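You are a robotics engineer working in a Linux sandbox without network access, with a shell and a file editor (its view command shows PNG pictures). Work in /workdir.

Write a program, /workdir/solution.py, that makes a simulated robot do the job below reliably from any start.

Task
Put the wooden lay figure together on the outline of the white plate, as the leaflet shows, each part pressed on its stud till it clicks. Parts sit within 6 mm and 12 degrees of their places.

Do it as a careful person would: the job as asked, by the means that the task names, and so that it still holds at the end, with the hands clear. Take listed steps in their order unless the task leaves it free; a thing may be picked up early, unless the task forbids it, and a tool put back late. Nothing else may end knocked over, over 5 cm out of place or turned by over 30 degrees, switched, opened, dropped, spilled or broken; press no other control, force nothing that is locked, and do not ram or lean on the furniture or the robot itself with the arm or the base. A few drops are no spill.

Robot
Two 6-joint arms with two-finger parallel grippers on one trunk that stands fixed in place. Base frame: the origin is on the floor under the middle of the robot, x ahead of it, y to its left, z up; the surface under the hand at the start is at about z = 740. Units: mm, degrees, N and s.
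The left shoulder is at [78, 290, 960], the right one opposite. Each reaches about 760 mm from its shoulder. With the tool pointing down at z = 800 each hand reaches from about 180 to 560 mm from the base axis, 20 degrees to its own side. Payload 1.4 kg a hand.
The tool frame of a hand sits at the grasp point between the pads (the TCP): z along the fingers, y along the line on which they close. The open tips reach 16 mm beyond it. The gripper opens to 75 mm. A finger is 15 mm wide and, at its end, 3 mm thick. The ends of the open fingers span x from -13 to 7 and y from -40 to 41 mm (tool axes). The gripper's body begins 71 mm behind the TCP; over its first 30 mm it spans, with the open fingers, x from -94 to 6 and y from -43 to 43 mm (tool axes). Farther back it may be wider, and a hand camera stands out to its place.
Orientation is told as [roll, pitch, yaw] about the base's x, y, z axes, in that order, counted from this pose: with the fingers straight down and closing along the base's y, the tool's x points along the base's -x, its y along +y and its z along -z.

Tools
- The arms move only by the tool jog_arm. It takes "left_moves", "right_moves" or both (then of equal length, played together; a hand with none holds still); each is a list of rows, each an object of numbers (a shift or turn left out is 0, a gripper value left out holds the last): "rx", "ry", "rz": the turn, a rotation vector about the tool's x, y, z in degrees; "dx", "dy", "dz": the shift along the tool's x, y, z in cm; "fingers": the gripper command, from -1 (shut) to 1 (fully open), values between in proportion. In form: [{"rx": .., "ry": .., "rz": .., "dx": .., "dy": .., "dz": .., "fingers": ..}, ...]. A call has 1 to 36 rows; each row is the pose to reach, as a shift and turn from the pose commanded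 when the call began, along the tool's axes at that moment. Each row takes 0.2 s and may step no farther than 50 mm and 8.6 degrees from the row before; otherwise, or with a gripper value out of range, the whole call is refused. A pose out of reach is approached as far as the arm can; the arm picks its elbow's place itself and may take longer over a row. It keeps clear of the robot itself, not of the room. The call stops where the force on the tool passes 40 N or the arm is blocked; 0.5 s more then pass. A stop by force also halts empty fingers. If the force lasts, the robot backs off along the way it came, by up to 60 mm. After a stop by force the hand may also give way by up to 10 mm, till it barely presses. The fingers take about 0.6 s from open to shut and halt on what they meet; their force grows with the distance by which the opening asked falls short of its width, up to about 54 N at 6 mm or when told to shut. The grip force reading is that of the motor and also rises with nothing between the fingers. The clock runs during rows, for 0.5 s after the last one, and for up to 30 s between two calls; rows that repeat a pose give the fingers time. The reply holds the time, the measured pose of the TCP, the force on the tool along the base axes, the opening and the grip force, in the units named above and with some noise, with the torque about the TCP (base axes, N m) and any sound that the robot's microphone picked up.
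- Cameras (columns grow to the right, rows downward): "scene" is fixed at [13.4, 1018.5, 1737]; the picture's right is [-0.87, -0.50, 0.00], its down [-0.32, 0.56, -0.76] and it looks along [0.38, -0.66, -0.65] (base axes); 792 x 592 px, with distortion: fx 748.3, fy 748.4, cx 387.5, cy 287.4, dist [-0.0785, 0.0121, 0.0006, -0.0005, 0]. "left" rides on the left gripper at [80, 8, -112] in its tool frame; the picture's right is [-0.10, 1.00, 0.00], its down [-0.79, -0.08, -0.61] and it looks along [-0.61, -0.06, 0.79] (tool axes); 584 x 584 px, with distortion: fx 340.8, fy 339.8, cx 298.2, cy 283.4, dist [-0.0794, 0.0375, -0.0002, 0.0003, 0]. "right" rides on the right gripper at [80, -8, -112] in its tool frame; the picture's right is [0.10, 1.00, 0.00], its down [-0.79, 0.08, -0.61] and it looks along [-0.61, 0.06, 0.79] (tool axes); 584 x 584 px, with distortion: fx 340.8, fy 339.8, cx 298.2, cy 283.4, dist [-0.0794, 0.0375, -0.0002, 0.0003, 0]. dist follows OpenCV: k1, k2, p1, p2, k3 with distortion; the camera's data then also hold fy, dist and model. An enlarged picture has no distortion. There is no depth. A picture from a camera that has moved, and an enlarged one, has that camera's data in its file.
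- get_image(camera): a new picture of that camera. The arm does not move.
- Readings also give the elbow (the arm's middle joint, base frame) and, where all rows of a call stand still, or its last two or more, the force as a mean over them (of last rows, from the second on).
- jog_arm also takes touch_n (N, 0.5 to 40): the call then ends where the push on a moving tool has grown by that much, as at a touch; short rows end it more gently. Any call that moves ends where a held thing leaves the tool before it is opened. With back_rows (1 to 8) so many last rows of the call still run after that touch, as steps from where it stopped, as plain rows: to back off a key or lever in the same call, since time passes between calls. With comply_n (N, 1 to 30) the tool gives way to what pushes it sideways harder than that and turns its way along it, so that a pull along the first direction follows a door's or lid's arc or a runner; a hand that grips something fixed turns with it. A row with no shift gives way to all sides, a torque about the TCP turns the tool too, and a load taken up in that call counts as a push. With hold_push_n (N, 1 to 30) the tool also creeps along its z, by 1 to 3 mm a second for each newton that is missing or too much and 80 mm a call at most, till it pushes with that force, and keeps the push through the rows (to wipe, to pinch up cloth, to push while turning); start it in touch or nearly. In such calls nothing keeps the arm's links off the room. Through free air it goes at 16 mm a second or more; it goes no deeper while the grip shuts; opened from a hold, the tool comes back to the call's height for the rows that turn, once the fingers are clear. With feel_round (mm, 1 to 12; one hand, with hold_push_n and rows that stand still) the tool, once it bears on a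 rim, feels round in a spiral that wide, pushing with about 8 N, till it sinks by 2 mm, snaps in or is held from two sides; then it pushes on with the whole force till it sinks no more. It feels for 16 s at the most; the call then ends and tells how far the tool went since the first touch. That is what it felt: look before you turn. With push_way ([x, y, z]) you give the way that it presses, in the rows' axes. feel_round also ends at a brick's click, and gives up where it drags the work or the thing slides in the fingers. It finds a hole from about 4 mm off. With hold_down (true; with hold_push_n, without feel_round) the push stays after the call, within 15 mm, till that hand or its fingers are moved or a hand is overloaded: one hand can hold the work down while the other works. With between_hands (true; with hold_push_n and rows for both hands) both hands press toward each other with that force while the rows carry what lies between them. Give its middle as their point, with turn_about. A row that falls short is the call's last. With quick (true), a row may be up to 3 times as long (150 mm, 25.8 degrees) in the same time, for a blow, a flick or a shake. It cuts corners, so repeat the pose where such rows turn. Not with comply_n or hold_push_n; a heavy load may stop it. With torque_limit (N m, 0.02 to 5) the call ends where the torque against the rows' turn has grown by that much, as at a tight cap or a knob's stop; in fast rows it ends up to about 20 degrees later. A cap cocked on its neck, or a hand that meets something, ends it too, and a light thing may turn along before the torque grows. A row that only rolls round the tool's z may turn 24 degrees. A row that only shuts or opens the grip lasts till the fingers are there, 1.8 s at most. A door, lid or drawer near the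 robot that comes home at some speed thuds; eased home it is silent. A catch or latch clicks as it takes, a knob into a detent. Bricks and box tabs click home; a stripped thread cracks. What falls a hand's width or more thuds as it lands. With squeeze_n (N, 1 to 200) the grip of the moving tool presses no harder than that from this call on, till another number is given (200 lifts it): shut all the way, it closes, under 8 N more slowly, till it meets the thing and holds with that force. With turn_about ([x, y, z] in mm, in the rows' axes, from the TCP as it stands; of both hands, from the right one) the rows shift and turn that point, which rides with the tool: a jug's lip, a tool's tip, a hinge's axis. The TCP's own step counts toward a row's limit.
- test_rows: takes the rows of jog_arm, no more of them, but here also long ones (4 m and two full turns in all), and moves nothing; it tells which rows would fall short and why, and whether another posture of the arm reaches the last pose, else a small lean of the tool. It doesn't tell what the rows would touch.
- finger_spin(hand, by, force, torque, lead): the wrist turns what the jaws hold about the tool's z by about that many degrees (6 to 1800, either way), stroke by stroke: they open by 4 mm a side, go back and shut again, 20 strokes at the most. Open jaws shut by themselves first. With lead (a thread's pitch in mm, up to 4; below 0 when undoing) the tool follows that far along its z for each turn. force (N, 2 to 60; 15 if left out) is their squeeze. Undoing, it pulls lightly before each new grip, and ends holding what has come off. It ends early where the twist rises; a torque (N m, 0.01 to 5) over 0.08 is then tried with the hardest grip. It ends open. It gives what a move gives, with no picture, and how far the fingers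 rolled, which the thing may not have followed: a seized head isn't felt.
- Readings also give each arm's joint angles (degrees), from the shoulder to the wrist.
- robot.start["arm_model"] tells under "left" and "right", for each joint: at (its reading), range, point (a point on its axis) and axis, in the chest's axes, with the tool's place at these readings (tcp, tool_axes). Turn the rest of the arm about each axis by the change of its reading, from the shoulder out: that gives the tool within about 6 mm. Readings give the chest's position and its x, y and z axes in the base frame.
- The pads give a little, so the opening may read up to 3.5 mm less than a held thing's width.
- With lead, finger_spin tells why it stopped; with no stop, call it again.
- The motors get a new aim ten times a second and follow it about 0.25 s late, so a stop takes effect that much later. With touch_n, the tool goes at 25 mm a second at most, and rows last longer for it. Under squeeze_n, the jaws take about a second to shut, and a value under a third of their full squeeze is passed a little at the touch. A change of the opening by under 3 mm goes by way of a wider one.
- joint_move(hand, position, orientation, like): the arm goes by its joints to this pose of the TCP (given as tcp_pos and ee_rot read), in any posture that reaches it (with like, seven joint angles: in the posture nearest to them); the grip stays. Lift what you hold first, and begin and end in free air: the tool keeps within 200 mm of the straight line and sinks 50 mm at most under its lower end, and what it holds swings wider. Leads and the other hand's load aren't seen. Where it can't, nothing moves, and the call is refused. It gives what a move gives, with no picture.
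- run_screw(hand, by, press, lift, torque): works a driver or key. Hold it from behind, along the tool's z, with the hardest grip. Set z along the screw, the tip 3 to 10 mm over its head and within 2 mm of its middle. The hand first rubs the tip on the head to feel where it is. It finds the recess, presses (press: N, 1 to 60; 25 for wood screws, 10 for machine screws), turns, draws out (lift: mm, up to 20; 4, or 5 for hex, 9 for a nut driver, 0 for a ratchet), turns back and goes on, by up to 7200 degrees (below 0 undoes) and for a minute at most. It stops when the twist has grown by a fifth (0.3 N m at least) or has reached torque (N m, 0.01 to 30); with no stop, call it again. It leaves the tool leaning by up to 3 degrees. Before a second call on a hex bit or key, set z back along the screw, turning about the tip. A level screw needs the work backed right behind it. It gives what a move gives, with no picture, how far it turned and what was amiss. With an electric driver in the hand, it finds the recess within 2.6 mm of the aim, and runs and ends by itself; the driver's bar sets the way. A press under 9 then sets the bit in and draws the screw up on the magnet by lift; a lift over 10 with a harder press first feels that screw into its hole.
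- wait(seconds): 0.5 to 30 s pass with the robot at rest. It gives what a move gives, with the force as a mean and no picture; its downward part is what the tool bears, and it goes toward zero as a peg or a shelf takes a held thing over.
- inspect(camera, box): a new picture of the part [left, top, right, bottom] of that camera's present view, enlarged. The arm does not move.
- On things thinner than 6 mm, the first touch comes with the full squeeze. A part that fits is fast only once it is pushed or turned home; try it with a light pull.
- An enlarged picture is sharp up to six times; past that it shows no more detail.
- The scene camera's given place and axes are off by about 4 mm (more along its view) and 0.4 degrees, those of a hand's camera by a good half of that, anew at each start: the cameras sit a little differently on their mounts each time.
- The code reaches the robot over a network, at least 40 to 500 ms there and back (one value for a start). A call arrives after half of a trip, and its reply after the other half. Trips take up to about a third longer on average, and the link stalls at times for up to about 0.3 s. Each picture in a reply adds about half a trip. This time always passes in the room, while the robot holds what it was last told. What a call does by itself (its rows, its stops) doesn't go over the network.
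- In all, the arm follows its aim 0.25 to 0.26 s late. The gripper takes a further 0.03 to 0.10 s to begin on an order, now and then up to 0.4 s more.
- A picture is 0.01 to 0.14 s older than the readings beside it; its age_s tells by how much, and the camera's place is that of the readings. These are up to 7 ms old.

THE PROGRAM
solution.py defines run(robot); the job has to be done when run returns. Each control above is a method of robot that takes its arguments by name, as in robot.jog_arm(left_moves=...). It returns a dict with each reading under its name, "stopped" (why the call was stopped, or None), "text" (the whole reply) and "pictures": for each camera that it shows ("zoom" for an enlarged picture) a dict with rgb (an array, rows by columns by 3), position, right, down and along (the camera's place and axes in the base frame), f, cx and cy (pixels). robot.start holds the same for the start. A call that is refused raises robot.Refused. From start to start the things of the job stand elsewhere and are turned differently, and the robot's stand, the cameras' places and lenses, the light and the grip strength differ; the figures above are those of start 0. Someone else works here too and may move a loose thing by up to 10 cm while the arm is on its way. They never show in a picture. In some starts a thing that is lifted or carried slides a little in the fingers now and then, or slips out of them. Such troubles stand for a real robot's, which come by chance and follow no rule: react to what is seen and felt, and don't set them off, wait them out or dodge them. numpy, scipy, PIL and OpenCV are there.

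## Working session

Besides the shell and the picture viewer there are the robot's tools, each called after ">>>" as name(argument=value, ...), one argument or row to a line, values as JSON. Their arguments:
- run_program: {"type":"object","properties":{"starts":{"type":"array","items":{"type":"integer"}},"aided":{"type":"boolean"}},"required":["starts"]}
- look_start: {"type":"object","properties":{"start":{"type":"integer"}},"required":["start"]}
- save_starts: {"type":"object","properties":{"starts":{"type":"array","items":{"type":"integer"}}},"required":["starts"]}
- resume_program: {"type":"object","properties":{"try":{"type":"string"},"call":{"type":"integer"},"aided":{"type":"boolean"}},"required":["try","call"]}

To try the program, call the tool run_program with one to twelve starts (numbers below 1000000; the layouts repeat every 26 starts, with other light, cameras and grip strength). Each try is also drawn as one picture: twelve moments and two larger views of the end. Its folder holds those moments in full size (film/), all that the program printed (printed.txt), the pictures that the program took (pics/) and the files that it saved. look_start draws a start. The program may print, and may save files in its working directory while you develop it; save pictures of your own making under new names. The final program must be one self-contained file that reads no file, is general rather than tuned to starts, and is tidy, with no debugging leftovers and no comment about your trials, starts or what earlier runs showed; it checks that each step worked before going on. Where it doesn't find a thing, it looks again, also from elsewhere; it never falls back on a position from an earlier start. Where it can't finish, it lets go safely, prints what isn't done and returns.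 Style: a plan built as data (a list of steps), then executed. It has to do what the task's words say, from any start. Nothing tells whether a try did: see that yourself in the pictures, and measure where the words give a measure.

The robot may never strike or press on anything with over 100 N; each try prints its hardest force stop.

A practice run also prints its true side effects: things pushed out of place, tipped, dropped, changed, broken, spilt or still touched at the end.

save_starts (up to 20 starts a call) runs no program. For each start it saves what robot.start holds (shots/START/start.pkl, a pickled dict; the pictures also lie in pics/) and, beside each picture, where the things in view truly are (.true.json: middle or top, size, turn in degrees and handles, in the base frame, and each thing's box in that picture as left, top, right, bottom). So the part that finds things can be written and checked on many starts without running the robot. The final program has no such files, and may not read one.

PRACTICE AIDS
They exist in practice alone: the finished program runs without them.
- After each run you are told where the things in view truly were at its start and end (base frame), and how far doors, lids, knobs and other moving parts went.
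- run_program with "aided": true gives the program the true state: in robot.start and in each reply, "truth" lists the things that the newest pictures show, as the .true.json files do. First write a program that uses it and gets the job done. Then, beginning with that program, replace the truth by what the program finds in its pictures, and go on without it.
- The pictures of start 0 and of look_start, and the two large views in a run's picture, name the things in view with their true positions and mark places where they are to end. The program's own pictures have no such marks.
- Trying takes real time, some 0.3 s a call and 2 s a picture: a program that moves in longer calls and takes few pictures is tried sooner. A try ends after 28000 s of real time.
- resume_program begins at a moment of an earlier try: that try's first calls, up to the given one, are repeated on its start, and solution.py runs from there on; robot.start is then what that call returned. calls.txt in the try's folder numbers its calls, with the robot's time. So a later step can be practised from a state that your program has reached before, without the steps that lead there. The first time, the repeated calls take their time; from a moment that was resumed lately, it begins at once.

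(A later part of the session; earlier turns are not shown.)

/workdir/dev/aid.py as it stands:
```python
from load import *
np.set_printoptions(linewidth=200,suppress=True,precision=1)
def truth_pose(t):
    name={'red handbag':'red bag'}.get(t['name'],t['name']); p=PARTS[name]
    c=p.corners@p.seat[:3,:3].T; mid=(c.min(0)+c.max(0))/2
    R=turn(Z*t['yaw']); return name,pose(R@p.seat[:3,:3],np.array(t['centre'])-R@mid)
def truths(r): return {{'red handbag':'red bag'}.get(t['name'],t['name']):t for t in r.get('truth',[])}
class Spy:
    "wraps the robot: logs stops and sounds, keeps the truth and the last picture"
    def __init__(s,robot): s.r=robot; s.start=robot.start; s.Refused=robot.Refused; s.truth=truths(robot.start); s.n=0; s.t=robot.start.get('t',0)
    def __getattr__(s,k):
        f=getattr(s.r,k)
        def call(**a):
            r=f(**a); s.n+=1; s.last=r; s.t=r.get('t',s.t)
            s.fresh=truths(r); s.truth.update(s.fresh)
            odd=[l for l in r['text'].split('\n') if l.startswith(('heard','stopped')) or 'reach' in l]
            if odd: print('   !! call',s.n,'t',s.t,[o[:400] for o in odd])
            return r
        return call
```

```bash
            view, _ = self.look_at_load(arm, [apply(T, self.load.part.corners)] * bool(height), 50)
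        return view

    def hand_over(self, giver):
        """Passes the load to the other hand, which takes it from its upper side."""
        part, taker = self.load.part, self.arms[giver is self.arms[0]]
        costs = grasps_of(part).rate_beside(self.load.tool, giver.width + 2)
        best = np.argsort(costs)[:16]
        grasps = replace(grasps_of(part)[best], cost=costs[best])
        cost, T, k = meeting_pose(part, giver, self.load.tool, taker, grasps)
        if not np.isfinite(cost):
            raise Setback(f"the {part.name} can't be passed to the other hand")
        self.carry(giver, T, 0)
        grasp, T, empty = grasps[k], self.load.at(giver), taker
        opening, self.busy = grasp.width + 2 * GAPS[1], taker
        try:
            self.travel(taker, apart(taker, T @ grasp.T), opening)
            for back, reach in ((45, 70), (26, 30)):
                taker.line(T @ grasp.T @ pose(p=-back * Z), pace=20)
                view = taker.look_at(apply(T, part.corners), 40)
                fit = view.search([(part, HERE)], T, (3, 3, 3, 8, 8, 8), reach, .6,
                                  others=[(gripper_shape(round(giver.width)), T @ self.load.tool)])
                T = fit.T if fit.share > .4 else T
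            if fit.share <= .4:
                raise Setback(f"the {part.name} doesn't show to the other hand")
            for back in (24, 0):
                taker.line(T @ grasp.T @ pose(p=-back * Z), pace=6)
                taker.nudge(.7 * (apply(T @ grasp.T, (FINGER_TIP - back) * Z) - apply(taker.tool, FINGER_TIP * Z)))
            taker.grip(0)
            if not max(grasp.width - 7, 1.5) < taker.width < grasp.width + 5:
                raise Setback(f"the other hand missed the {part.name}")
            self.load, empty = Load(part, inv(T) @ taker.tool, taker.width, grasp.seat_cost), giver
        finally:
            empty.grip(empty.width + 2 * GAPS[1])
            empty.line(empty.tool @ pose(p=-45 * Z), apart(empty, empty.tool), pace=15)
            self.park(empty)
            self.busy = taker if empty is giver else giver
        self.look_at_load(taker)

    def let_go(self, arm, opening, T):
        """Opens, backs off and notes that the part lies about at T."""
        self.loose[self.load.part.name], self.load = T, None
        arm.grip(opening)
        arm.nudge(38 * Z, pace=12)

    def put_down(self, later=None):
        """Lays the load flat on a free spot from which it can be taken up for seating."""
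        arm, part, strays = self.busy, self.load.part, []
        for _ in range(3):
            held = Grasps.held(self.load, (0, 1.5, 3))
            _, spot, chosen = self.put_down_plan(part.name, [(arm, held, held.cost)], later, strays)
            if spot is None:
                return self.unload()
            outline = apply(spot, part.corners)[:, :2]
            found = [s for s in self.spots_in(self.carry(arm, spot, 32)) if norm(outline - s[:2], axis=1).min() < 20]
            if not found:
                break
            strays += found
        target = shifted(spot @ self.load.tool, held.cost[chosen[1]] * Z)
        arm.line(shifted(target, 10 * Z), shifted(target, -1.5 * Z), pace=8)
        T = self.load.at(arm)
        self.let_go(arm, chosen[2], level_pose(*T[:2, 3], spot[2, 3], heading(T)))
        seen = self.refit(arm.look_at(apply(spot, part.corners), 30), part.name, self.loose[part.name], 8)
        if seen is None:
            self.search(part.name, apply(spot, part.middle))
        else:
            self.loose[part.name] = seen

    def unload(self):
        """Lays the load down in whatever attitude it has with the fingers pointing down."""
        arm, part = self.busy, self.load.part
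        spots, costs = free_spots(part, self.bench, self.plate, self.things())
        points = np.vstack([gripper_points(FULL_OPENING), apply(inv(self.load.tool), part.corners)])
        tools = spots @ pose(DOWN, [*part.middle[:2], points[:, 2].max() + 2])
        tool = tools[(3 * costs + reach_cost(arm.slack(tools) - 10) + norm(tools[:, :2, 3] - WORK_POINT[:2], axis=1) / 100).argmin()]
        self.travel(arm, shifted(tool, 30 * Z))
        arm.line(tool, pace=8)
        self.let_go(arm, self.load.width + 2 * GAPS[2], self.load.at(arm))
        self.search(part.name, tool[:3, 3])
EOF
git init -q . 2>/dev/null; rm src/j_job.py
cat > src/k_job.py <<'EOF'


# ---------------------------------------------------------------------------------------------------- the job

WORK_DISTANCE, LONGEST_PULL = 462., 180.  # where the plate's stud is best for the arms; what still leaves it well on the board
NEAR_ENOUGH = np.array([4., 8.])  # of a part's ends and its heading, with some to spare
STYLE = [0]


def lineage(name):
    """The part, the one that it is pressed onto, and so on down to the plate."""
    return [name, *lineage(PARTS[name].parent)] if name else []


def ends(name, T):
    return apply(T, np.outer([0, PARTS[name].length], X))


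class Job(Hands):
    def __init__(self, robot):
        super().__init__(robot)
        self.unheard = 0  # joints that stayed silent however they were pressed

    def look_at_seat(self, arm, name):
        """Measures the held part against the figure, and tells whether both showed."""
        view, sharp = self.look_at_load(arm, [apply(self.plate @ self.seat_of(name), ring((0, 0), 30, 8))], 40)
        return self.sight_plate(arm, view, 4) and sharp

    def insert(self, name, roll, short, opening):
        """Slips the held part's eye over its stud, down to short of its seat, and lets go."""
        arm, part = self.busy, PARTS[name]
        rise, mouth = (STUD_TOP - EYE_BOTTOM, EYE_BOTTOM * Z) if part.parent else (PLATE_STUD_TOP, 0 * Z)

        def seat():
            return self.plate @ self.seat_of(name) @ seat_roll(roll)

        def miss(height):
            return apply(seat(), mouth) + height * Z - apply(self.load.at(arm), mouth)

        view = self.carry(arm, seat(), rise + 24)
        if not self.sight_plate(arm, view, 10, 1.5):
            self.find_plate_again(arm)
            view = self.carry(arm, seat(), rise + 24)
        if part.parent:
            self.refit_placed(view, part.parent)
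        for _ in range(4):
            arm.line(*(shifted(seat() @ self.load.tool, (rise + above) * Z) for above in (8, 4)), pace=7)
            for k, within in enumerate((.35, .45, .5, .55, .65, .8)):
                sharp = self.look_at_seat(arm, name)
                target, point = shifted(seat() @ self.load.tool, (rise + 2) * Z), apply(inv(self.load.tool), mouth)
                if sharp and arm.settle(target, within, point, 0):
                    break
                arm.settle(target, .6, point, 1 if k else 2) if norm(miss(rise + 2)[:2]) > .6 else arm.settle(target, 0, point, 1)
            clicks = self.joints()
            arm.nudge(miss(short)[2] * Z, pace=1.5)
            self.look_at_seat(arm, name)
            if -miss(0)[2] < rise - 2.6 and norm(miss(0)[:2]) < 2.5:
                break
            arm.nudge(miss(rise + 12)[2] * Z)
        else:
            return False
        for _ in range(5 * (short == 0)):
            if self.joints() != clicks:
                break
            arm.nudge(-1.6 * Z)
        self.let_go(arm, opening, level_pose(*seat()[:2, 3], PLATE_TOP, heading(self.load.at(arm))))
        view = arm.look_at(apply(seat(), part.corners), 70)
        self.sight_plate(arm, view, 4, .5)
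        self.placed[name] = inv(self.plate) @ self.loose.pop(name)
        if not self.refit_placed(view, name) or gap(self.placed[name], self.seat_of(name))[0] > 2.2:
            del self.placed[name]
            self.search(name, apply(seat(), part.middle))
            if gap(self.loose[name], seat())[0] < 3 and gap(self.loose[name], seat())[1] < 8:
                self.placed[name] = level_pose(*self.seat_of(name)[:2, 3], 0, heading(inv(self.plate) @ self.loose.pop(name)))
        return True

    def refit_placed(self, view, name):
        """Measures where a part of the figure lies, and tells whether it shows there."""
        part, T = PARTS[name], self.plate @ self.placed[name]
        options = dict(pivot=np.zeros(3), others=self.things(name))
        fit = view.fit([(part, HERE)], T, (.3, .3, 4, .5, .5, .1), (12, 8, 6, 4, 3, 2, 2), **options)
        if fit.share < .6 and fit.seen > 60:
            fit = max(fit, view.search([(part, HERE)], T, (2, 2, 10, 2, 2, 1), 40, .6, **options), key=lambda f: f.share)
        if fit.share < .48 or fit.seen < 100:
            return False
        T = inv(self.plate) @ fit.T
        self.placed[name] = level_pose(*T[:2, 3], 0, heading(T))
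        return True

    def joints(self):
        """How many joints are fast, going by their sounds."""
        return self.sounds.count("snap") - self.sounds.count("pop") + self.unheard

    def press(self, name):
        """Presses a part of the figure down next to its eye with the shut fingertips, till it clicks or for 16 mm."""
        part, relief = PARTS[name], self.relief()
        x = BODY_START + 5 if part.parent else -9
        top = part.skin[norm(part.skin[:, :2] - [x, 0], axis=1) < 3, 2].max()
        T = self.plate @ self.placed[name]
        tips = np.array([T @ pinch((x, 0, top), yaw, lean) for yaw in range(0, 360, 15) for lean in LEANS])
        cost = 12 * (1 - tips[:, 2, 2] ** 2) + ROOM_COST[relief.room(apply(shifted(tips, 3.5 * Z), gripper_points(0.)))] / 2
        costs = [cost + reach_cost(arm.slack(tips) - 2) + (3 - np.einsum("nij,ij->n", tips[:, :3, :3], arm.tool[:3, :3])) / 4
                 + 1.5 * (arm is not self.busy) for arm in self.arms]
        a, k = np.unravel_index(np.argmin(costs), np.shape(costs))
        arm, local = self.arms[a], inv(self.plate) @ tips[k]
        self.travel(arm, shifted(tips[k], 22 * Z), 0)
        self.sight_plate(arm, arm.look_at(apply(T, ring((0, 0), 60, 0)), 20), 6, .5)
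        target = self.plate @ local
        arm.line(shifted(target, 8 * Z), shifted(target, 4 * Z), pace=7)
        arm.settle(shifted(target, 4 * Z), 1, FINGER_TIP * Z, 2)
        clicks = self.joints()
        for step in (target[2, 3] - arm.tool[2, 3] - 3, -2, -2, -2, -3, -4):
            if not arm.nudge(step * Z, pace=2) or self.joints() > clicks:
                break
        arm.jog([shifted(arm.read, rise * Z) for rise in (6, 14, 26, 40, 48, 48)], FULL_OPENING, after=4)
        view = arm.look_at(apply(T, part.corners), 70)
        self.sight_plate(arm, view, 4, .5)
        self.refit_placed(view, name)

    def fasten(self, name):
        """Presses joints, from the named part's on towards the plate and then the others, till all have clicked."""
        chain = lineage(name)
        for joint in chain + [n for n in reversed(self.placed) if n not in chain] + chain:
            if self.joints() >= len(self.placed):
                break
            self.press(joint)
        self.unheard += len(self.placed) - self.joints()

    def off_outline(self, name):
        part, T = PARTS[name], self.placed[name]
        return np.array([norm(ends(name, T) - ends(name, part.seat), axis=1).max(), gap(T, part.seat)[1]])

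    def measure_figure(self):
        """Looks at the figure from above and gives the parts that don't show in their places."""
        unseen = set(self.placed)
        for x in (-130, 20, 150):
            names = [n for n in self.placed if n in unseen and abs(apply(self.placed[n], PARTS[n].middle)[0] - x) < 85]
            if names:
                arm = self.view_from_above(apply(self.plate, x * X), 270, row=165)
                view = arm.look_at(np.vstack([apply(self.plate @ self.placed[n], PARTS[n].corners) for n in names]), 35)
                self.sight_plate(arm, view, 8, 1)
                unseen -= {n for n in names if self.refit_placed(view, n)}
        return unseen

    def turn_joint(self, name):
        """Turns back the joint that does most to bring the named part and those that move with it to their places."""
        options = []
        for joint in lineage(name):
            moved, eye = [n for n in self.placed if joint in lineage(n)], self.placed[joint][:3, 3]
            now = np.vstack([ends(n, self.placed[n]) for n in moved]) - eye
            due = np.vstack([ends(n, PARTS[n].seat) for n in moved]) - eye
            angle = np.degrees(np.arctan2(np.cross(now, due)[:, 2].sum(), (now * due).sum()))
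            handle = [n for n in moved if n.startswith("wooden")][-1] if joint.startswith("wooden") else joint
            options.append((norm(now - due) ** 2 - norm(now @ turn(angle * Z).T - due) ** 2, joint, handle, angle))
        _, joint, handle, angle = max(options)
        T, grasps = self.plate @ self.placed[handle], grasps_of(PARTS[handle])
        costs, openings = self.grasp_costs(handle, grasps, T)
        a, k = np.unravel_index((costs + np.minimum(grasps.seat_cost, 20)).argmin(), costs.shape)
        arm = self.arms[a]
        self.travel(arm, shifted(T @ grasps.T[k], 36 * Z), openings[a, k])
        self.sight_plate(arm, arm.look_at(apply(T, PARTS[handle].corners), 70), 6, .5)
        self.close_on(arm, handle, self.plate @ self.placed[handle], grasps[k], openings[a, k])
        eye, start = apply(self.plate, self.placed[joint][:3, 3]), arm.tool
        arc = [turned_about(eye, turn(share * angle * Z)) @ start for share in np.linspace(0, 1, 7)[1:]]
        arm.line(*arc, pace=3)
        arm.nudge((arc[-1][:3, 3] - arm.tool[:3, 3]) * [.8, .8, 0], pace=2)
        arm.grip(openings[a, k])
        arm.nudge(38 * Z, pace=12)
        for n in self.placed:
            if joint in lineage(n):
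                self.placed[n] = turned_about(apply(inv(self.plate), eye), turn(angle * Z)) @ self.placed[n]
        self.fasten(joint)

    def straighten(self):
        for left in range(5, -1, -1):
            self.measure_figure()
            name = max(self.placed, key=lambda n: (self.off_outline(n) / NEAR_ENOUGH).max())
            if (self.off_outline(name) < NEAR_ENOUGH).all() or not left:
                return
            self.turn_joint(name)

    def find_plate_again(self, arm):
        for distance, reach in ((230, 20), (400, 110)):
            self.view_from_above(self.plate[:3, 3], distance, arm, 170)
            view = arm.look(np.array([.1, 0, .9, .8]) * arm.lens[2])
            if self.load:
                self.refit_load(arm, view)
            if self.sight_plate(arm, view, reach, reach / 3):
                return
        raise Setback("the plate is not where it was")

    def work_place(self):
        frame = self.bench.frame
        return shifted(frame, -X * np.clip(frame[0, 3] - WORK_DISTANCE, 0, LONGEST_PULL))

    def in_the_way(self):
        later = self.work_place()
        return [name for name, T in self.loose.items() if min(
            self.bench.outside(apply(T, PARTS[name].corners), plate)[1].min() for plate in (blend(self.plate, later, .5), later)) < 10]

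    # --------------------------------------------------------------------------------------------------- steps

    def look_round(self):
        self.find_plate()
        for arm in self.arms:
            self.calibrate(arm)
        self.survey()
        for name in PARTS:
            if name not in self.loose:
                self.search(name, self.plate[:3, 3])

    def clear_the_way(self):
        """Moves the parts that lie between the plate and its work place."""
        later = self.work_place()
        for _ in range(2 * len(PARTS)):
            if gap(later, self.plate)[0] < 15 or not self.in_the_way():
                return
            self.pick(self.in_the_way()[0], later)
            self.put_down(later)

    def pull_plate(self):
        """Draws the plate towards the robot by its stud."""
        later = self.work_place()
        grasps = Grasps.at(PLATE, [((0, 0, 5), yaw, 2 * STUD_RADIUS, 0, 0) for yaw in range(0, 180, 15)])
        for _ in range(3):
            if gap(later, self.plate)[0] < 15:
                return
            relief = relief_of(self.bench, self.plate, self.things())
            costs = [grasps.cost + grasps.rate(arm, self.plate, relief)[0] + reach_cost(arm.slack(later @ grasps.T)) for arm in self.arms]
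            a, k = np.unravel_index(np.argmin(costs), np.shape(costs))
            arm = self.arms[a]
            self.travel(arm, shifted(self.plate @ grasps.T[k], 36 * Z), 25)
            if self.sight_plate(arm, arm.look_at(apply(self.plate, ring((0, 0), 70, 0)), 20), 10, 1):
                self.close_on(arm, "plate", self.plate, grasps[k], 25)
                start, way = arm.tool, later[:3, 3] - self.plate[:3, 3]
                for share in np.linspace(0, 1, int(norm(way) / 50) + 2)[1:]:
                    if not arm.line(shifted(start, share * way), pace=10):
                        break
                self.belief.place_plate(shifted(self.plate, arm.tool[:3, 3] - start[:3, 3]), 5)
                arm.grip(25)
                arm.nudge(45 * Z)
            self.find_plate_again(arm)
        raise Setback("the plate doesn't come closer")

    def assemble(self, name):
        """Puts a part on its stud and presses it home."""
        part, pops = PARTS[name], self.sounds.count("pop")
        for _ in range(6):
            if name in self.placed:
                break
            outline = apply(self.plate @ self.seat_of(name), part.corners[::3])[:, None, :2]
            for other, T in list(self.loose.items()):
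                if other != name and norm(outline - apply(T, PARTS[other].corners[::3])[:, :2], axis=2).min() < 14:
                    self.pick(other, self.plate)
                    self.put_down(self.plate)
            direct = self.pick(name)
            held = Grasps.held(self.load, (0, 1.5, 3) if STYLE[0] else (2, 3, 3.5))
            costs, rolls, openings = held.rate_seat(self.busy, self.plate @ self.seat_of(name), self.relief())
            k = (costs + 2 * held.cost).argmin()
            if not (costs[k] < (np.inf if direct else 6) and self.insert(name, rolls[k], held.cost[k], openings[k])):
                self.put_down()
        if name not in self.placed:
            raise Setback(f"the {name} doesn't go on its stud")
        self.fasten(name)
        if self.sounds.count("pop") > pops or (self.off_outline(name) > NEAR_ENOUGH).any():
            self.straighten()

    def go_over_figure(self):
        """Sets right what is off the outline; if a joint has ever popped, presses them all once more."""
        self.straighten()
        if "pop" in self.sounds or self.unheard:
            for name in list(self.placed):
                self.unheard = min(self.unheard, self.unheard + len(self.placed) - self.joints())
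                self.press(name)
                self.fasten(name)
            self.straighten()

    def push_plate_back(self):
        """Pushes the plate's near edge with the open fingers till it lies where it did."""
        home = self.bench.frame
        near = -np.sign(home[0, 1])
        edge = [PLATE_CORNERS[:, 0].mean(), PLATE_CORNERS[1 + (near > 0), 1] + 3 * near, -5.5]
        pushes = np.array([pinch(edge, -90 * near, lean) for lean in (30, 35, 40, 45)])
        costs = [reach_cost(arm.slack(self.plate @ pushes)) + reach_cost(arm.slack(home @ pushes)) + [3, 2, 1, 0] for arm in self.arms]
        a, k = np.unravel_index(np.argmin(costs), np.shape(costs))
        arm, push = self.arms[a], pushes[k]
        for _ in range(3):
            if gap(home, self.plate)[0] < 15:
                return
            before = shifted(push, 14 * near * Y)
            self.travel(arm, shifted(self.plate @ before, 40 * Z), FULL_OPENING)
            self.sight_plate(arm, arm.look(), 8, 1)
            arm.line(self.plate @ before, pace=10)
            arm.settle(self.plate @ before, 2, tries=2)
            start = self.plate
            for share in np.linspace(0, 1, int(gap(start, home)[0] / 35) + 2):
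                if not arm.line(blend(start, home, share) @ push, pace=6):
                    break
            self.belief.place_plate(arm.tool @ inv(push), 5)
            arm.line(arm.tool @ inv(push) @ before, shifted(arm.tool @ inv(push) @ before, 50 * Z))
            self.find_plate_again(arm)
        raise Setback("the plate doesn't go back")

    def withdraw(self):
        if self.busy:
            self.park(self.busy)

    def attempt(self, step, *arguments):
        """Carries out a step, starting afresh with empty hands after a setback; gives what stood in its way, if anything."""
        setbacks = []
        while len(setbacks) < 12 and not any(setbacks.count(s) > 3 for s in setbacks):
            try:
                if self.load:
                    self.put_down() if tilt(self.load.tool) > 180 - OVERTURNED - 20 else self.unload()
                getattr(self, step)(*arguments)
                return None
            except (Setback, self.robot.Refused) as setback:
                setbacks.append(str(setback))
                self.note(setback)
        return setbacks[-1]

    def note(self, setback):
        pass


PLAN = ([("look_round",), ("clear_the_way",), ("pull_plate",)] + [("assemble", row[0]) for row in LEAFLET]
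        + [("go_over_figure",), ("push_plate_back",), ("withdraw",)])
EOF
sed -i 's/^from dataclasses import dataclass/from dataclasses import dataclass, replace/' src/a_geometry.py
python - <<'EOF'
s=open('dev/drive.py').read()
s=s.replace("s.load[1]","s.load.tool").replace("s.load[0]","s.load.part").replace("j.load[1]","j.load.tool").replace("j.load[0]","j.load.part")
s=s.replace("'direct' if lim>99 else 'staged'","'direct' if lim else 'staged'")
s=s.replace("wrap(Job,'insert',lambda s,r,arm,name,*a:log(' inserted',r,'joints',s.joints(),'of',len(s.placed)),lambda s,arm,name,*a:log(' insert',name,arm.hand,a,'slack %.0f'%arm.slack(",
 "wrap(Job,'insert',lambda s,r,name,*a:log(' inserted',r,name in s.placed,'joints',s.joints(),'of',len(s.placed)),lambda s,name,*a:log(' insert',name,s.busy.hand,np.array(a),'slack %.0f'%s.busy.slack(")
a=s.index("def a_nudge"); b=s.index("wrap(Arm,'find_fingers'")
s=s[:a]+'''def a_seat(s,r,arm,n):
    mouth=EYE_BOTTOM*Z*bool(PARTS[n].parent); S=s.plate@s.seat_of(n); T=s.load.at(arm)
    log('     EYE',apply(T,mouth)-apply(S,mouth),'turn',twist_between(S,T)[:3]@S[:3,:3],'F',arm.force,r)
wrap(Job,'look_at_seat',a_seat)
wrap(Job,'hand_over',lambda s,r,g:log(' handed over'),lambda s,g:log(' HANDOVER',s.load.part.name))
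wrap(Job,'unload',None,lambda s:log(' UNLOAD'))
wrap(Job,'turn_joint',None,lambda s,n:log(' TURN JOINT',n,s.off_outline(n)))
wrap(Job,'measure_figure',lambda s,r:log(' figure: unseen',r,'off',np.array([s.off_outline(n)[0] for n in s.placed])))
NOTES=[]
def note(s,e): log('SETBACK',e); NOTES.append('%d %s'%(s.robot.n,e))
Job.note=note
'''+s[b:]
s=s.replace("st['load']=job.load and (job.load.part.name,job.load.tool)","st['load']=None").replace("st['load']=job.load and (job.load[0].name,job.load[1])","st['load']=None")
a=s.index("def drive(")
s=s[:a]+'''def drive(robot,resume=None,stop=None,plan=None,style=None):
    robot=Spy(robot); CLOCK[0]=time.time(); out=open('log.txt','w'); real=sys.stdout; sys.stdout=out; notes=NOTES; notes.clear()
    job,first=restore(robot,resume) if resume else (Job(robot),0); JOB[0]=job
    rng=np.random.default_rng(int(abs(robot.start['left_tcp_pos'][0])*10))
    try:
        for i,(step,*args) in list(enumerate(plan or PLAN))[first:stop]:
            if i: checkpoint(job,i)
            STYLE[0]=int(rng.integers(2)) if style is None else style
            log('STEP',i,step,args,'style',STYLE[0])
            if job.attempt(step,*args): notes.append('GAVE UP'); break
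    except Exception: traceback.print_exc(file=out); notes.append(traceback.format_exc()[-300:])
    out.flush(); sys.stdout=real
    off=np.array([job.off_outline(n) for n in job.placed] or [[0,0]]).max(0)
    print('step %d placed %d joints %d unheard %d snaps %d pops %d off %.1f mm %.1f deg real %.0f cpu %.0f'%(i,len(job.placed),job.joints(),job.unheard,job.sounds.count('snap'),job.sounds.count('pop'),*off,time.time()-CLOCK[0],time.process_time()),*notes[:8],sep=' | ')
    return job
'''
open('dev/drive.py','w').write(s)
EOF
grep -n "load\[" dev/drive.py src/*.py; rm -rf .git; python -c "
import sys; sys.path.insert(0,'dev')
from drive import *
# offline check of the handover planning
class A(Arm):
    def __init__(s,hand):
        s.hand=hand; s.belief=Belief(); s.slots=FAULT_SLOTS[hand]; s.usual=np.zeros((6,6))
L,R=A('left'),A('right')
for name in ['pale shin','pale foot','wooden neck','wooden pelvis','wooden chest','red bag','dark hand','wooden head','wooden waist']:
  for roll in (90,150,180):
    p=PARTS[name]; T=pose(turn(roll*X)); T=shifted(T,[450,200,749-apply(T,p.corners)[:,2].min()])
    t=time.time(); g=grasps_overturned(p,T); c=g.cost+ROOM_COST[g.room.max(1)]
    ks=np.argsort(c)[:30]; on=np.array([grasps_of(p).rate_beside(g.T[k],g.width[k]).min() for k in ks]); k=ks[(c[ks]+on).argmin()]
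    costs=grasps_of(p).rate_beside(g.T[k],g.width[k]); best=np.argsort(costs)[:16]; gs=replace(grasps_of(p)[best],cost=costs[best])
    t1=time.time(); cost,P,i=meeting_pose(p,L,g.T[k],R,gs)
    print(name,roll,len(g.T),'give',apply(g.T[k],[1.2,0,16]),'w %.0f c %.1f'%(g.width[k],c[k]),'take',apply(gs.T[i],[1.2,0,16]),'c %.1f meet %.1f'%(gs.cost[i],cost),(P@g.T[k])[:3,2],(P@gs.T[i])[:3,2],'t %.1f %.1f'%(t1-t,time.time()-t1))
"
```

```text
pale shin 90 105 give [49.5 -6.   8.7] w 17 c 0.3 take [28.4  0.   6.2] c 3.0 meet 4.4 [ 0.3 -0.7 -0.7] [ 0.2  0.7 -0.7] t 2.2 0.0
pale shin 150 118 give [49.5 -4.3 12.9] w 21 c 0.3 take [27.2  0.   5.5] c 2.7 meet 3.3 [-0.1 -0.9 -0.3] [ 0.3  0.9 -0.3] t 2.2 0.1
pale shin 180 110 give [49.5  0.  14.5] w 18 c 0.3 take [27.4 -0.   3. ] c 1.2 meet inf [ 0.6 -0.8  0.3] [-0.6  0.8 -0.3] t 2.3 0.0
pale foot 90 77 give [22.4 -5.5  8. ] w 16 c 0.3 take [ 3.1  0.  12.6] c 4.8 meet 6.1 [ 0.3 -0.7 -0.7] [ 0.2  0.7 -0.7] t 1.5 0.0
pale foot 150 98 give [22.4 -4.4 12.9] w 21 c 0.3 take [ 1.9  0.  11.9] c 4.6 meet 5.2 [-0.1 -0.9 -0.3] [ 0.3  0.9 -0.3] t 1.5 0.0
pale foot 180 90 give [22.4 -0.  12.5] w 18 c 0.3 take [-3.1  0.  12.6] c 4.8 meet 10.1 [ 0.2 -0.9 -0.3] [-0.3  0.9 -0.4] t 1.6 0.0
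wooden neck 90 95 give [11.1 -4.5  8.5] w 17 c 0.3 take [15.   2.9  3.9] c 4.1 meet 5.7 [ 0.6 -0.6 -0.5] [-0.   0.8 -0.6] t 2.6 0.0
wooden neck 150 118 give [15.3 -4.2 13. ] w 18 c 0.3 take [15.  -2.1  3. ] c 4.0 meet inf [ 0.7 -0.7 -0.2] [-0.6  0.8 -0.3] t 2.5 0.0
wooden neck 180 110 give [19.2 -0.  12.6] w 15 c 0.4 take [15.   4.6  4.7] c 4.4 meet 10.2 [-0.1 -1.  -0.2] [ 0.2  1.  -0.2] t 2.5 0.1
wooden pelvis 90 140 give [-5.4  6.6 10. ] w 20 c 0.4 take [ 24.5 -18.    3.5] c 7.1 meet 18.3 [ 0.4 -0.8 -0.4] [-0.   0.4 -0.9] t 0.7 0.1
wooden pelvis 150 124 give [-0.4 -2.1 12.8] w 51 c 0.3 take [-28.1  -0.   11.7] c 8.0 meet 14.5 [ 0.3 -0.8 -0.5] [-0.1  1.  -0.2] t 0.6 0.0
wooden pelvis 180 128 give [-6.2  0.  14.5] w 48 c 0.3 take [-28.1  -0.   11.7] c 8.0 meet 14.5 [ 0.2 -1.  -0.1] [ 0.   0.9 -0.4] t 0.7 0.1
wooden chest 90 139 give [34.1 22.7  8. ] w 16 c 0.3 take [ 1.9  0.  11.9] c 4.0 meet 9.0 [ 0.6 -0.6 -0.5] [ 0.   0.7 -0.8] t 1.6 0.1
wooden chest 150 53 give [26.6 -3.4 12.1] w 48 c 1.0 take [ 4.3  0.  13.3] c 7.3 meet 8.5 [ 0.  -0.9 -0.3] [-0.1  0.8 -0.6] t 1.6 0.0
wooden chest 180 18 give [26.6 -0.  14.5] w 50 c 1.0 take [ 3.1  0.  12.6] c 6.3 meet 9.0 [ 0.3 -0.9 -0.3] [-0.1  0.9 -0.4] t 1.1 0.0
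red bag 90 84 give [27.1 -0.5  8. ] w 16 c 0.3 take [ 0.7  0.  11.1] c 3.7 meet 5.3 [ 0.6 -0.6 -0.5] [ 0.3  0.8 -0.5] t 1.1 0.0
red bag 150 87 give [27.1 -3.8 11.9] w 36 c 0.3 take [ 1.9  0.  11.9] c 4.0 meet 4.6 [-0.1 -0.9 -0.3] [ 0.3  0.9 -0.3] t 1.2 0.1
red bag 180 85 give [26.4  0.  12.5] w 34 c 0.3 take [ 1.9  0.  11.9] c 4.0 meet 10.8 [ 0.3 -0.9 -0.3] [-0.1  1.  -0.2] t 1.3 0.1
dark hand 90 78 give [26.  -4.5  8. ] w 16 c 0.3 take [ 1.9  0.  11.9] c 4.0 meet 5.5 [ 0.3 -0.7 -0.7] [ 0.   0.7 -0.7] t 2.4 0.1
dark hand 150 98 give [21.3 -4.3 12.9] w 19 c 0.3 take [ 4.3  0.  13.3] c 5.8 meet 5.8 [ 0.3 -0.9 -0.4] [ 0.4  0.9 -0.3] t 2.3 0.1
dark hand 180 90 give [21.3 -0.  12.5] w 16 c 0.3 take [-1.9  0.  11.9] c 4.4 meet 13.8 [ 0.2 -1.  -0. ] [ 0.   0.9 -0.4] t 2.3 0.0
wooden head 90 86 give [26.2 -3.1 11. ] w 22 c 0.3 take [ 1.9  0.  11.9] c 4.0 meet 5.5 [ 0.3 -0.7 -0.7] [ 0.   0.7 -0.7] t 0.8 0.0
wooden head 150 95 give [26.2 -3.4 12. ] w 32 c 0.3 take [ 1.9  0.  11.9] c 4.0 meet 4.5 [-0.1 -0.9 -0.3] [ 0.3  0.9 -0.3] t 0.9 0.0
wooden head 180 96 give [30.4 -0.  14.5] w 30 c 0.3 take [ 1.9  0.  11.9] c 4.0 meet 11.4 [ 0.3 -0.9 -0.3] [-0.1  1.  -0.2] t 0.9 0.0
wooden waist 90 104 give [20.8 -4.1  9.5] w 19 c 0.4 take [ 3.1  0.  12.6] c 4.8 meet 5.9 [ 0.1 -0.8 -0.6] [ 0.2  0.7 -0.7] t 1.3 0.0
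wooden waist 150 107 give [23.2 -3.2 11.2] w 28 c 0.4 take [ 1.9  0.  11.9] c 4.0 meet 4.0 [ 0.1 -0.9 -0.4] [ 0.3  0.9 -0.3] t 1.3 0.0
wooden waist 180 118 give [25.8 -0.  14.5] w 26 c 0.3 take [ 3.1  0.  12.6] c 4.8 meet 7.7 [ 0.3 -0.9 -0.3] [-0.1  0.9 -0.4] t 1.4 0.0
```

```bash
cd /workdir; ls; wc -l src/*.py dev/*.py; cat dev/drive.py
```

```text
dev
old
pics
runs
shots
solution.py
src
start0
tmp
    87 src/a_geometry.py
   264 src/b_kit.py
    85 src/c_arm.py
   201 src/d_vision.py
   245 src/e_motion.py
   109 src/f_plate.py
   127 src/g_sight.py
   261 src/h_grasp.py
   249 src/i_world.py
   222 src/j_hands.py
   327 src/k_job.py
    19 dev/aid.py
    94 dev/drive.py
    31 dev/ex.py
    42 dev/kin.py
    46 dev/lab.py
    17 dev/load.py
   103 dev/shape0.py
  2529 total
from aid import *
import aid, traceback, functools, sys
CLOCK=[time.time()]; JOB=[None]; PIC=[0]
def log(*a): print('[%d %4.0f]'%(JOB[0].robot.n if JOB[0] else 0,time.time()-CLOCK[0]),*a,flush=True)
def wrap(cls,name,after=None,before=None):
    f=getattr(cls,name)
    @functools.wraps(f)
    def g(s,*a,**k):
        if before: before(s,*a,**k)
        r=f(s,*a,**k)
        if after: after(s,r,*a,**k)
        return r
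    setattr(cls,name,g)
def keep(view,items,name):
    PIC[0]+=1; os.makedirs('dbg',exist_ok=True); cv2.imwrite('dbg/%04d_%s.jpg'%(JOB[0].robot.n,name.replace(' ','_')),overlay(view,items),[1,88])
    nm=lambda sh:getattr(sh,'name','plate' if sh is PLATE else 'gripper')
    with open('fits.pkl','ab') as f: pickle.dump(dict(n=JOB[0].robot.n,tag=name,f=view.f,centre=view.centre,cam=view.T,width=JOB[0].busy and JOB[0].busy.width,blind=[(nm(a),b) for a,b in view.blind],
        group=[(nm(a),b) for a,b in items[0][0]],T=items[0][1],others=[(nm(a),b) for a,b in (items[0][2] if len(items[0])>2 else [])],png=cv2.imencode('.jpg',view.rgb[:,:,::-1],[1,97])[1]),f)
LAST={}
wrap(View,'fit',lambda s,r,*a,**k:LAST.setdefault('fits',[]).append(r))
def best():
    f=max(LAST.pop('fits',[Fit(I4,0,0,0)]),key=lambda f:f.share); return '%.2f/%.0f'%(f.share,f.seen)
def clear(*a,**k): LAST.pop('fits',None)
def b_sight(s,arm,view,*a,**k): clear(); LAST['rel']=inv(s.plate)@arm.tool
def a_sight(s,r,arm,view,*a,**k):
    log('   sight',arm.hand[0],r,best(),twist_between(LAST['rel'],inv(s.plate)@arm.tool))
    if s.load or not r: keep(view,[([(PLATE,I4)]+[(PARTS[n],T) for n,T in s.placed.items()],s.plate)],'sight')
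wrap(World,'sight_plate',a_sight,b_sight)
def a_refit(s,r,view,name,T,*a):
    log('   refit',name,best(),None if r is None else twist_between(T,r)); keep(view,[([(PARTS[name],I4)],T if r is None else r)],'refit_'+name)
wrap(World,'refit',a_refit,clear)
def b_load(s,*a,**k): clear(); LAST['G']=s.load.tool
def a_load(s,r,arm,view,*a):
    log('   load',r,best(),twist_between(I4,LAST['G']@inv(s.load.tool))); b=view.blind.pop(); keep(view,[([(s.load.part,I4)],view.T@b[1])],'load_'+s.load.part.name); view.blind.append(b)
wrap(World,'refit_load',a_load,b_load)
def b_pl(s,view,name): clear(); LAST['P']=s.placed[name]
wrap(Job,'refit_placed',lambda s,r,view,name:(log('   placed',name,r,best(),twist_between(LAST['P'],s.placed[name])[2:5],'off',np.array(s.off_outline(name))),keep(view,[([(PARTS[name],I4)],s.plate@s.placed[name],s.things(name))],'placed_'+name)),b_pl)
def a_study(s,r,spot,names):
    o=sorted(r,key=lambda k:-r[k].score); log('   study',spot.round(),[(k,round(float(r[k].share),2),round(float(r[k].score),2),int(tilt(r[k].T))) for k in o[:2]])
wrap(World,'study',a_study)
def a_plan(s,r,name,later=None):
    arm,g,o,lim=r; T=s.loose[name]; tip=apply(g.T,[1.2,0,16])
    log(' plan',name,arm.hand,'at',T[:3,3].round(),'tilt %.0f'%tilt(T),'tip',tip,'lean %.0f'%np.degrees(np.arcsin(-g.T[2,0])),'w %.1f open %.1f cost %.1f'%(g.width,o,g.cost),'slack %.0f'%arm.slack(T@g.T),'direct' if lim else 'staged')
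wrap(Job,'pick_plan',a_plan)
wrap(Job,'put_down_plan',lambda s,r,*a,**k:log('   spot cost %.1f'%r[0],None if r[1] is None else r[1][:3,3].round()))
wrap(Job,'insert',lambda s,r,name,*a:log(' inserted',r,name in s.placed,'joints',s.joints(),'of',len(s.placed)),lambda s,name,*a:log(' insert',name,s.busy.hand,np.array(a),'slack %.0f'%s.busy.slack(s.plate@s.seat_of(name)@seat_roll(a[0])@s.load.tool)))
wrap(Job,'press',lambda s,r,name:log(' pressed',name,s.busy.hand,'joints',s.joints(),'of',len(s.placed)))
wrap(World,'search',None,lambda s,name,near:log(' SEARCH',name,near.round()))
wrap(Arm,'grip',lambda s,r,o,**k:log('   grip %.1f -> %.1f'%(o,s.width),s.force))
def a_seat(s,r,arm,n):
    mouth=EYE_BOTTOM*Z*bool(PARTS[n].parent); S=s.plate@s.seat_of(n); T=s.load.at(arm)
    log('     EYE',apply(T,mouth)-apply(S,mouth),'turn',twist_between(S,T)[:3]@S[:3,:3],'F',arm.force,r)
wrap(Job,'look_at_seat',a_seat)
wrap(Job,'hand_over',lambda s,r,g:log(' handed over'),lambda s,g:log(' HANDOVER',s.load.part.name))
wrap(Job,'unload',None,lambda s:log(' UNLOAD'))
wrap(Job,'turn_joint',None,lambda s,n:log(' TURN JOINT',n,s.off_outline(n)))
wrap(Job,'measure_figure',lambda s,r:log(' figure: unseen',r,'off',np.array([s.off_outline(n)[0] for n in s.placed])))
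NOTES=[]
def note(s,e): log('SETBACK',e); NOTES.append('%d %s'%(s.robot.n,e))
Job.note=note
wrap(Arm,'find_fingers',lambda s,r:log('   fingers',r,best(),(s.mount@inv(s.camera))[:3,3]),clear)
def checkpoint(job,i):
    robot=job.robot; job.robot=None
    for a in job.arms: a.robot=None; a.reply=None
    os.makedirs('ck',exist_ok=True)
    st=dict(vars(job)); st['belief']=vars(job.belief); st['bench']=job.bench and vars(job.bench); st['busy']=job.busy and job.arms.index(job.busy)
    st['arms']=[{k:v for k,v in vars(a).items() if k not in('belief','sounds')} for a in job.arms]; st['load']=None
    pickle.dump((st,i,robot.n),open('ck/%02d_%04d.pkl'%(i,robot.n),'wb'))
    job.robot=robot
    for a in job.arms: a.robot=robot
def restore(robot,path):
    st,i,n=pickle.load(open(path,'rb')); job=Job.__new__(Job); vars(job).update(st); job.robot=robot; robot.n=n
    job.belief=Belief(); vars(job.belief).update(st['belief'])
    job.bench=Bench.__new__(Bench); vars(job.bench).update(st['bench']); job.arms=[]
    r=robot.wait(seconds=.5)
    for d in st['arms']:
        a=Arm.__new__(Arm); vars(a).update(d); a.robot,a.belief,a.sounds=robot,job.belief,job.sounds; a.take(r); job.arms.append(a)
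    job.busy=None if st['busy'] is None else job.arms[st['busy']]; job.load=st['load'] and (PARTS[st['load'][0]],st['load'][1])
    return job,i
def drive(robot,resume=None,stop=None,plan=None,style=None):
    robot=Spy(robot); CLOCK[0]=time.time(); out=open('log.txt','w'); real=sys.stdout; sys.stdout=out; notes=NOTES; notes.clear()
    job,first=restore(robot,resume) if resume else (Job(robot),0); JOB[0]=job
    rng=np.random.default_rng(int(abs(robot.start['left_tcp_pos'][0])*10))
    try:
        for i,(step,*args) in list(enumerate(plan or PLAN))[first:stop]:
            if i: checkpoint(job,i)
            STYLE[0]=int(rng.integers(2)) if style is None else style
            log('STEP',i,step,args,'style',STYLE[0])
            if job.attempt(step,*args): notes.append('GAVE UP'); break
    except Exception: traceback.print_exc(file=out); notes.append(traceback.format_exc()[-300:])
    out.flush(); sys.stdout=real
    off=np.array([job.off_outline(n) for n in job.placed] or [[0,0]]).max(0)
    print('step %d placed %d joints %d unheard %d snaps %d pops %d off %.1f mm %.1f deg real %.0f cpu %.0f'%(i,len(job.placed),job.joints(),job.unheard,job.sounds.count('snap'),job.sounds.count('pop'),*off,time.time()-CLOCK[0],time.process_time()),*notes[:8],sep=' | ')
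    return job
```

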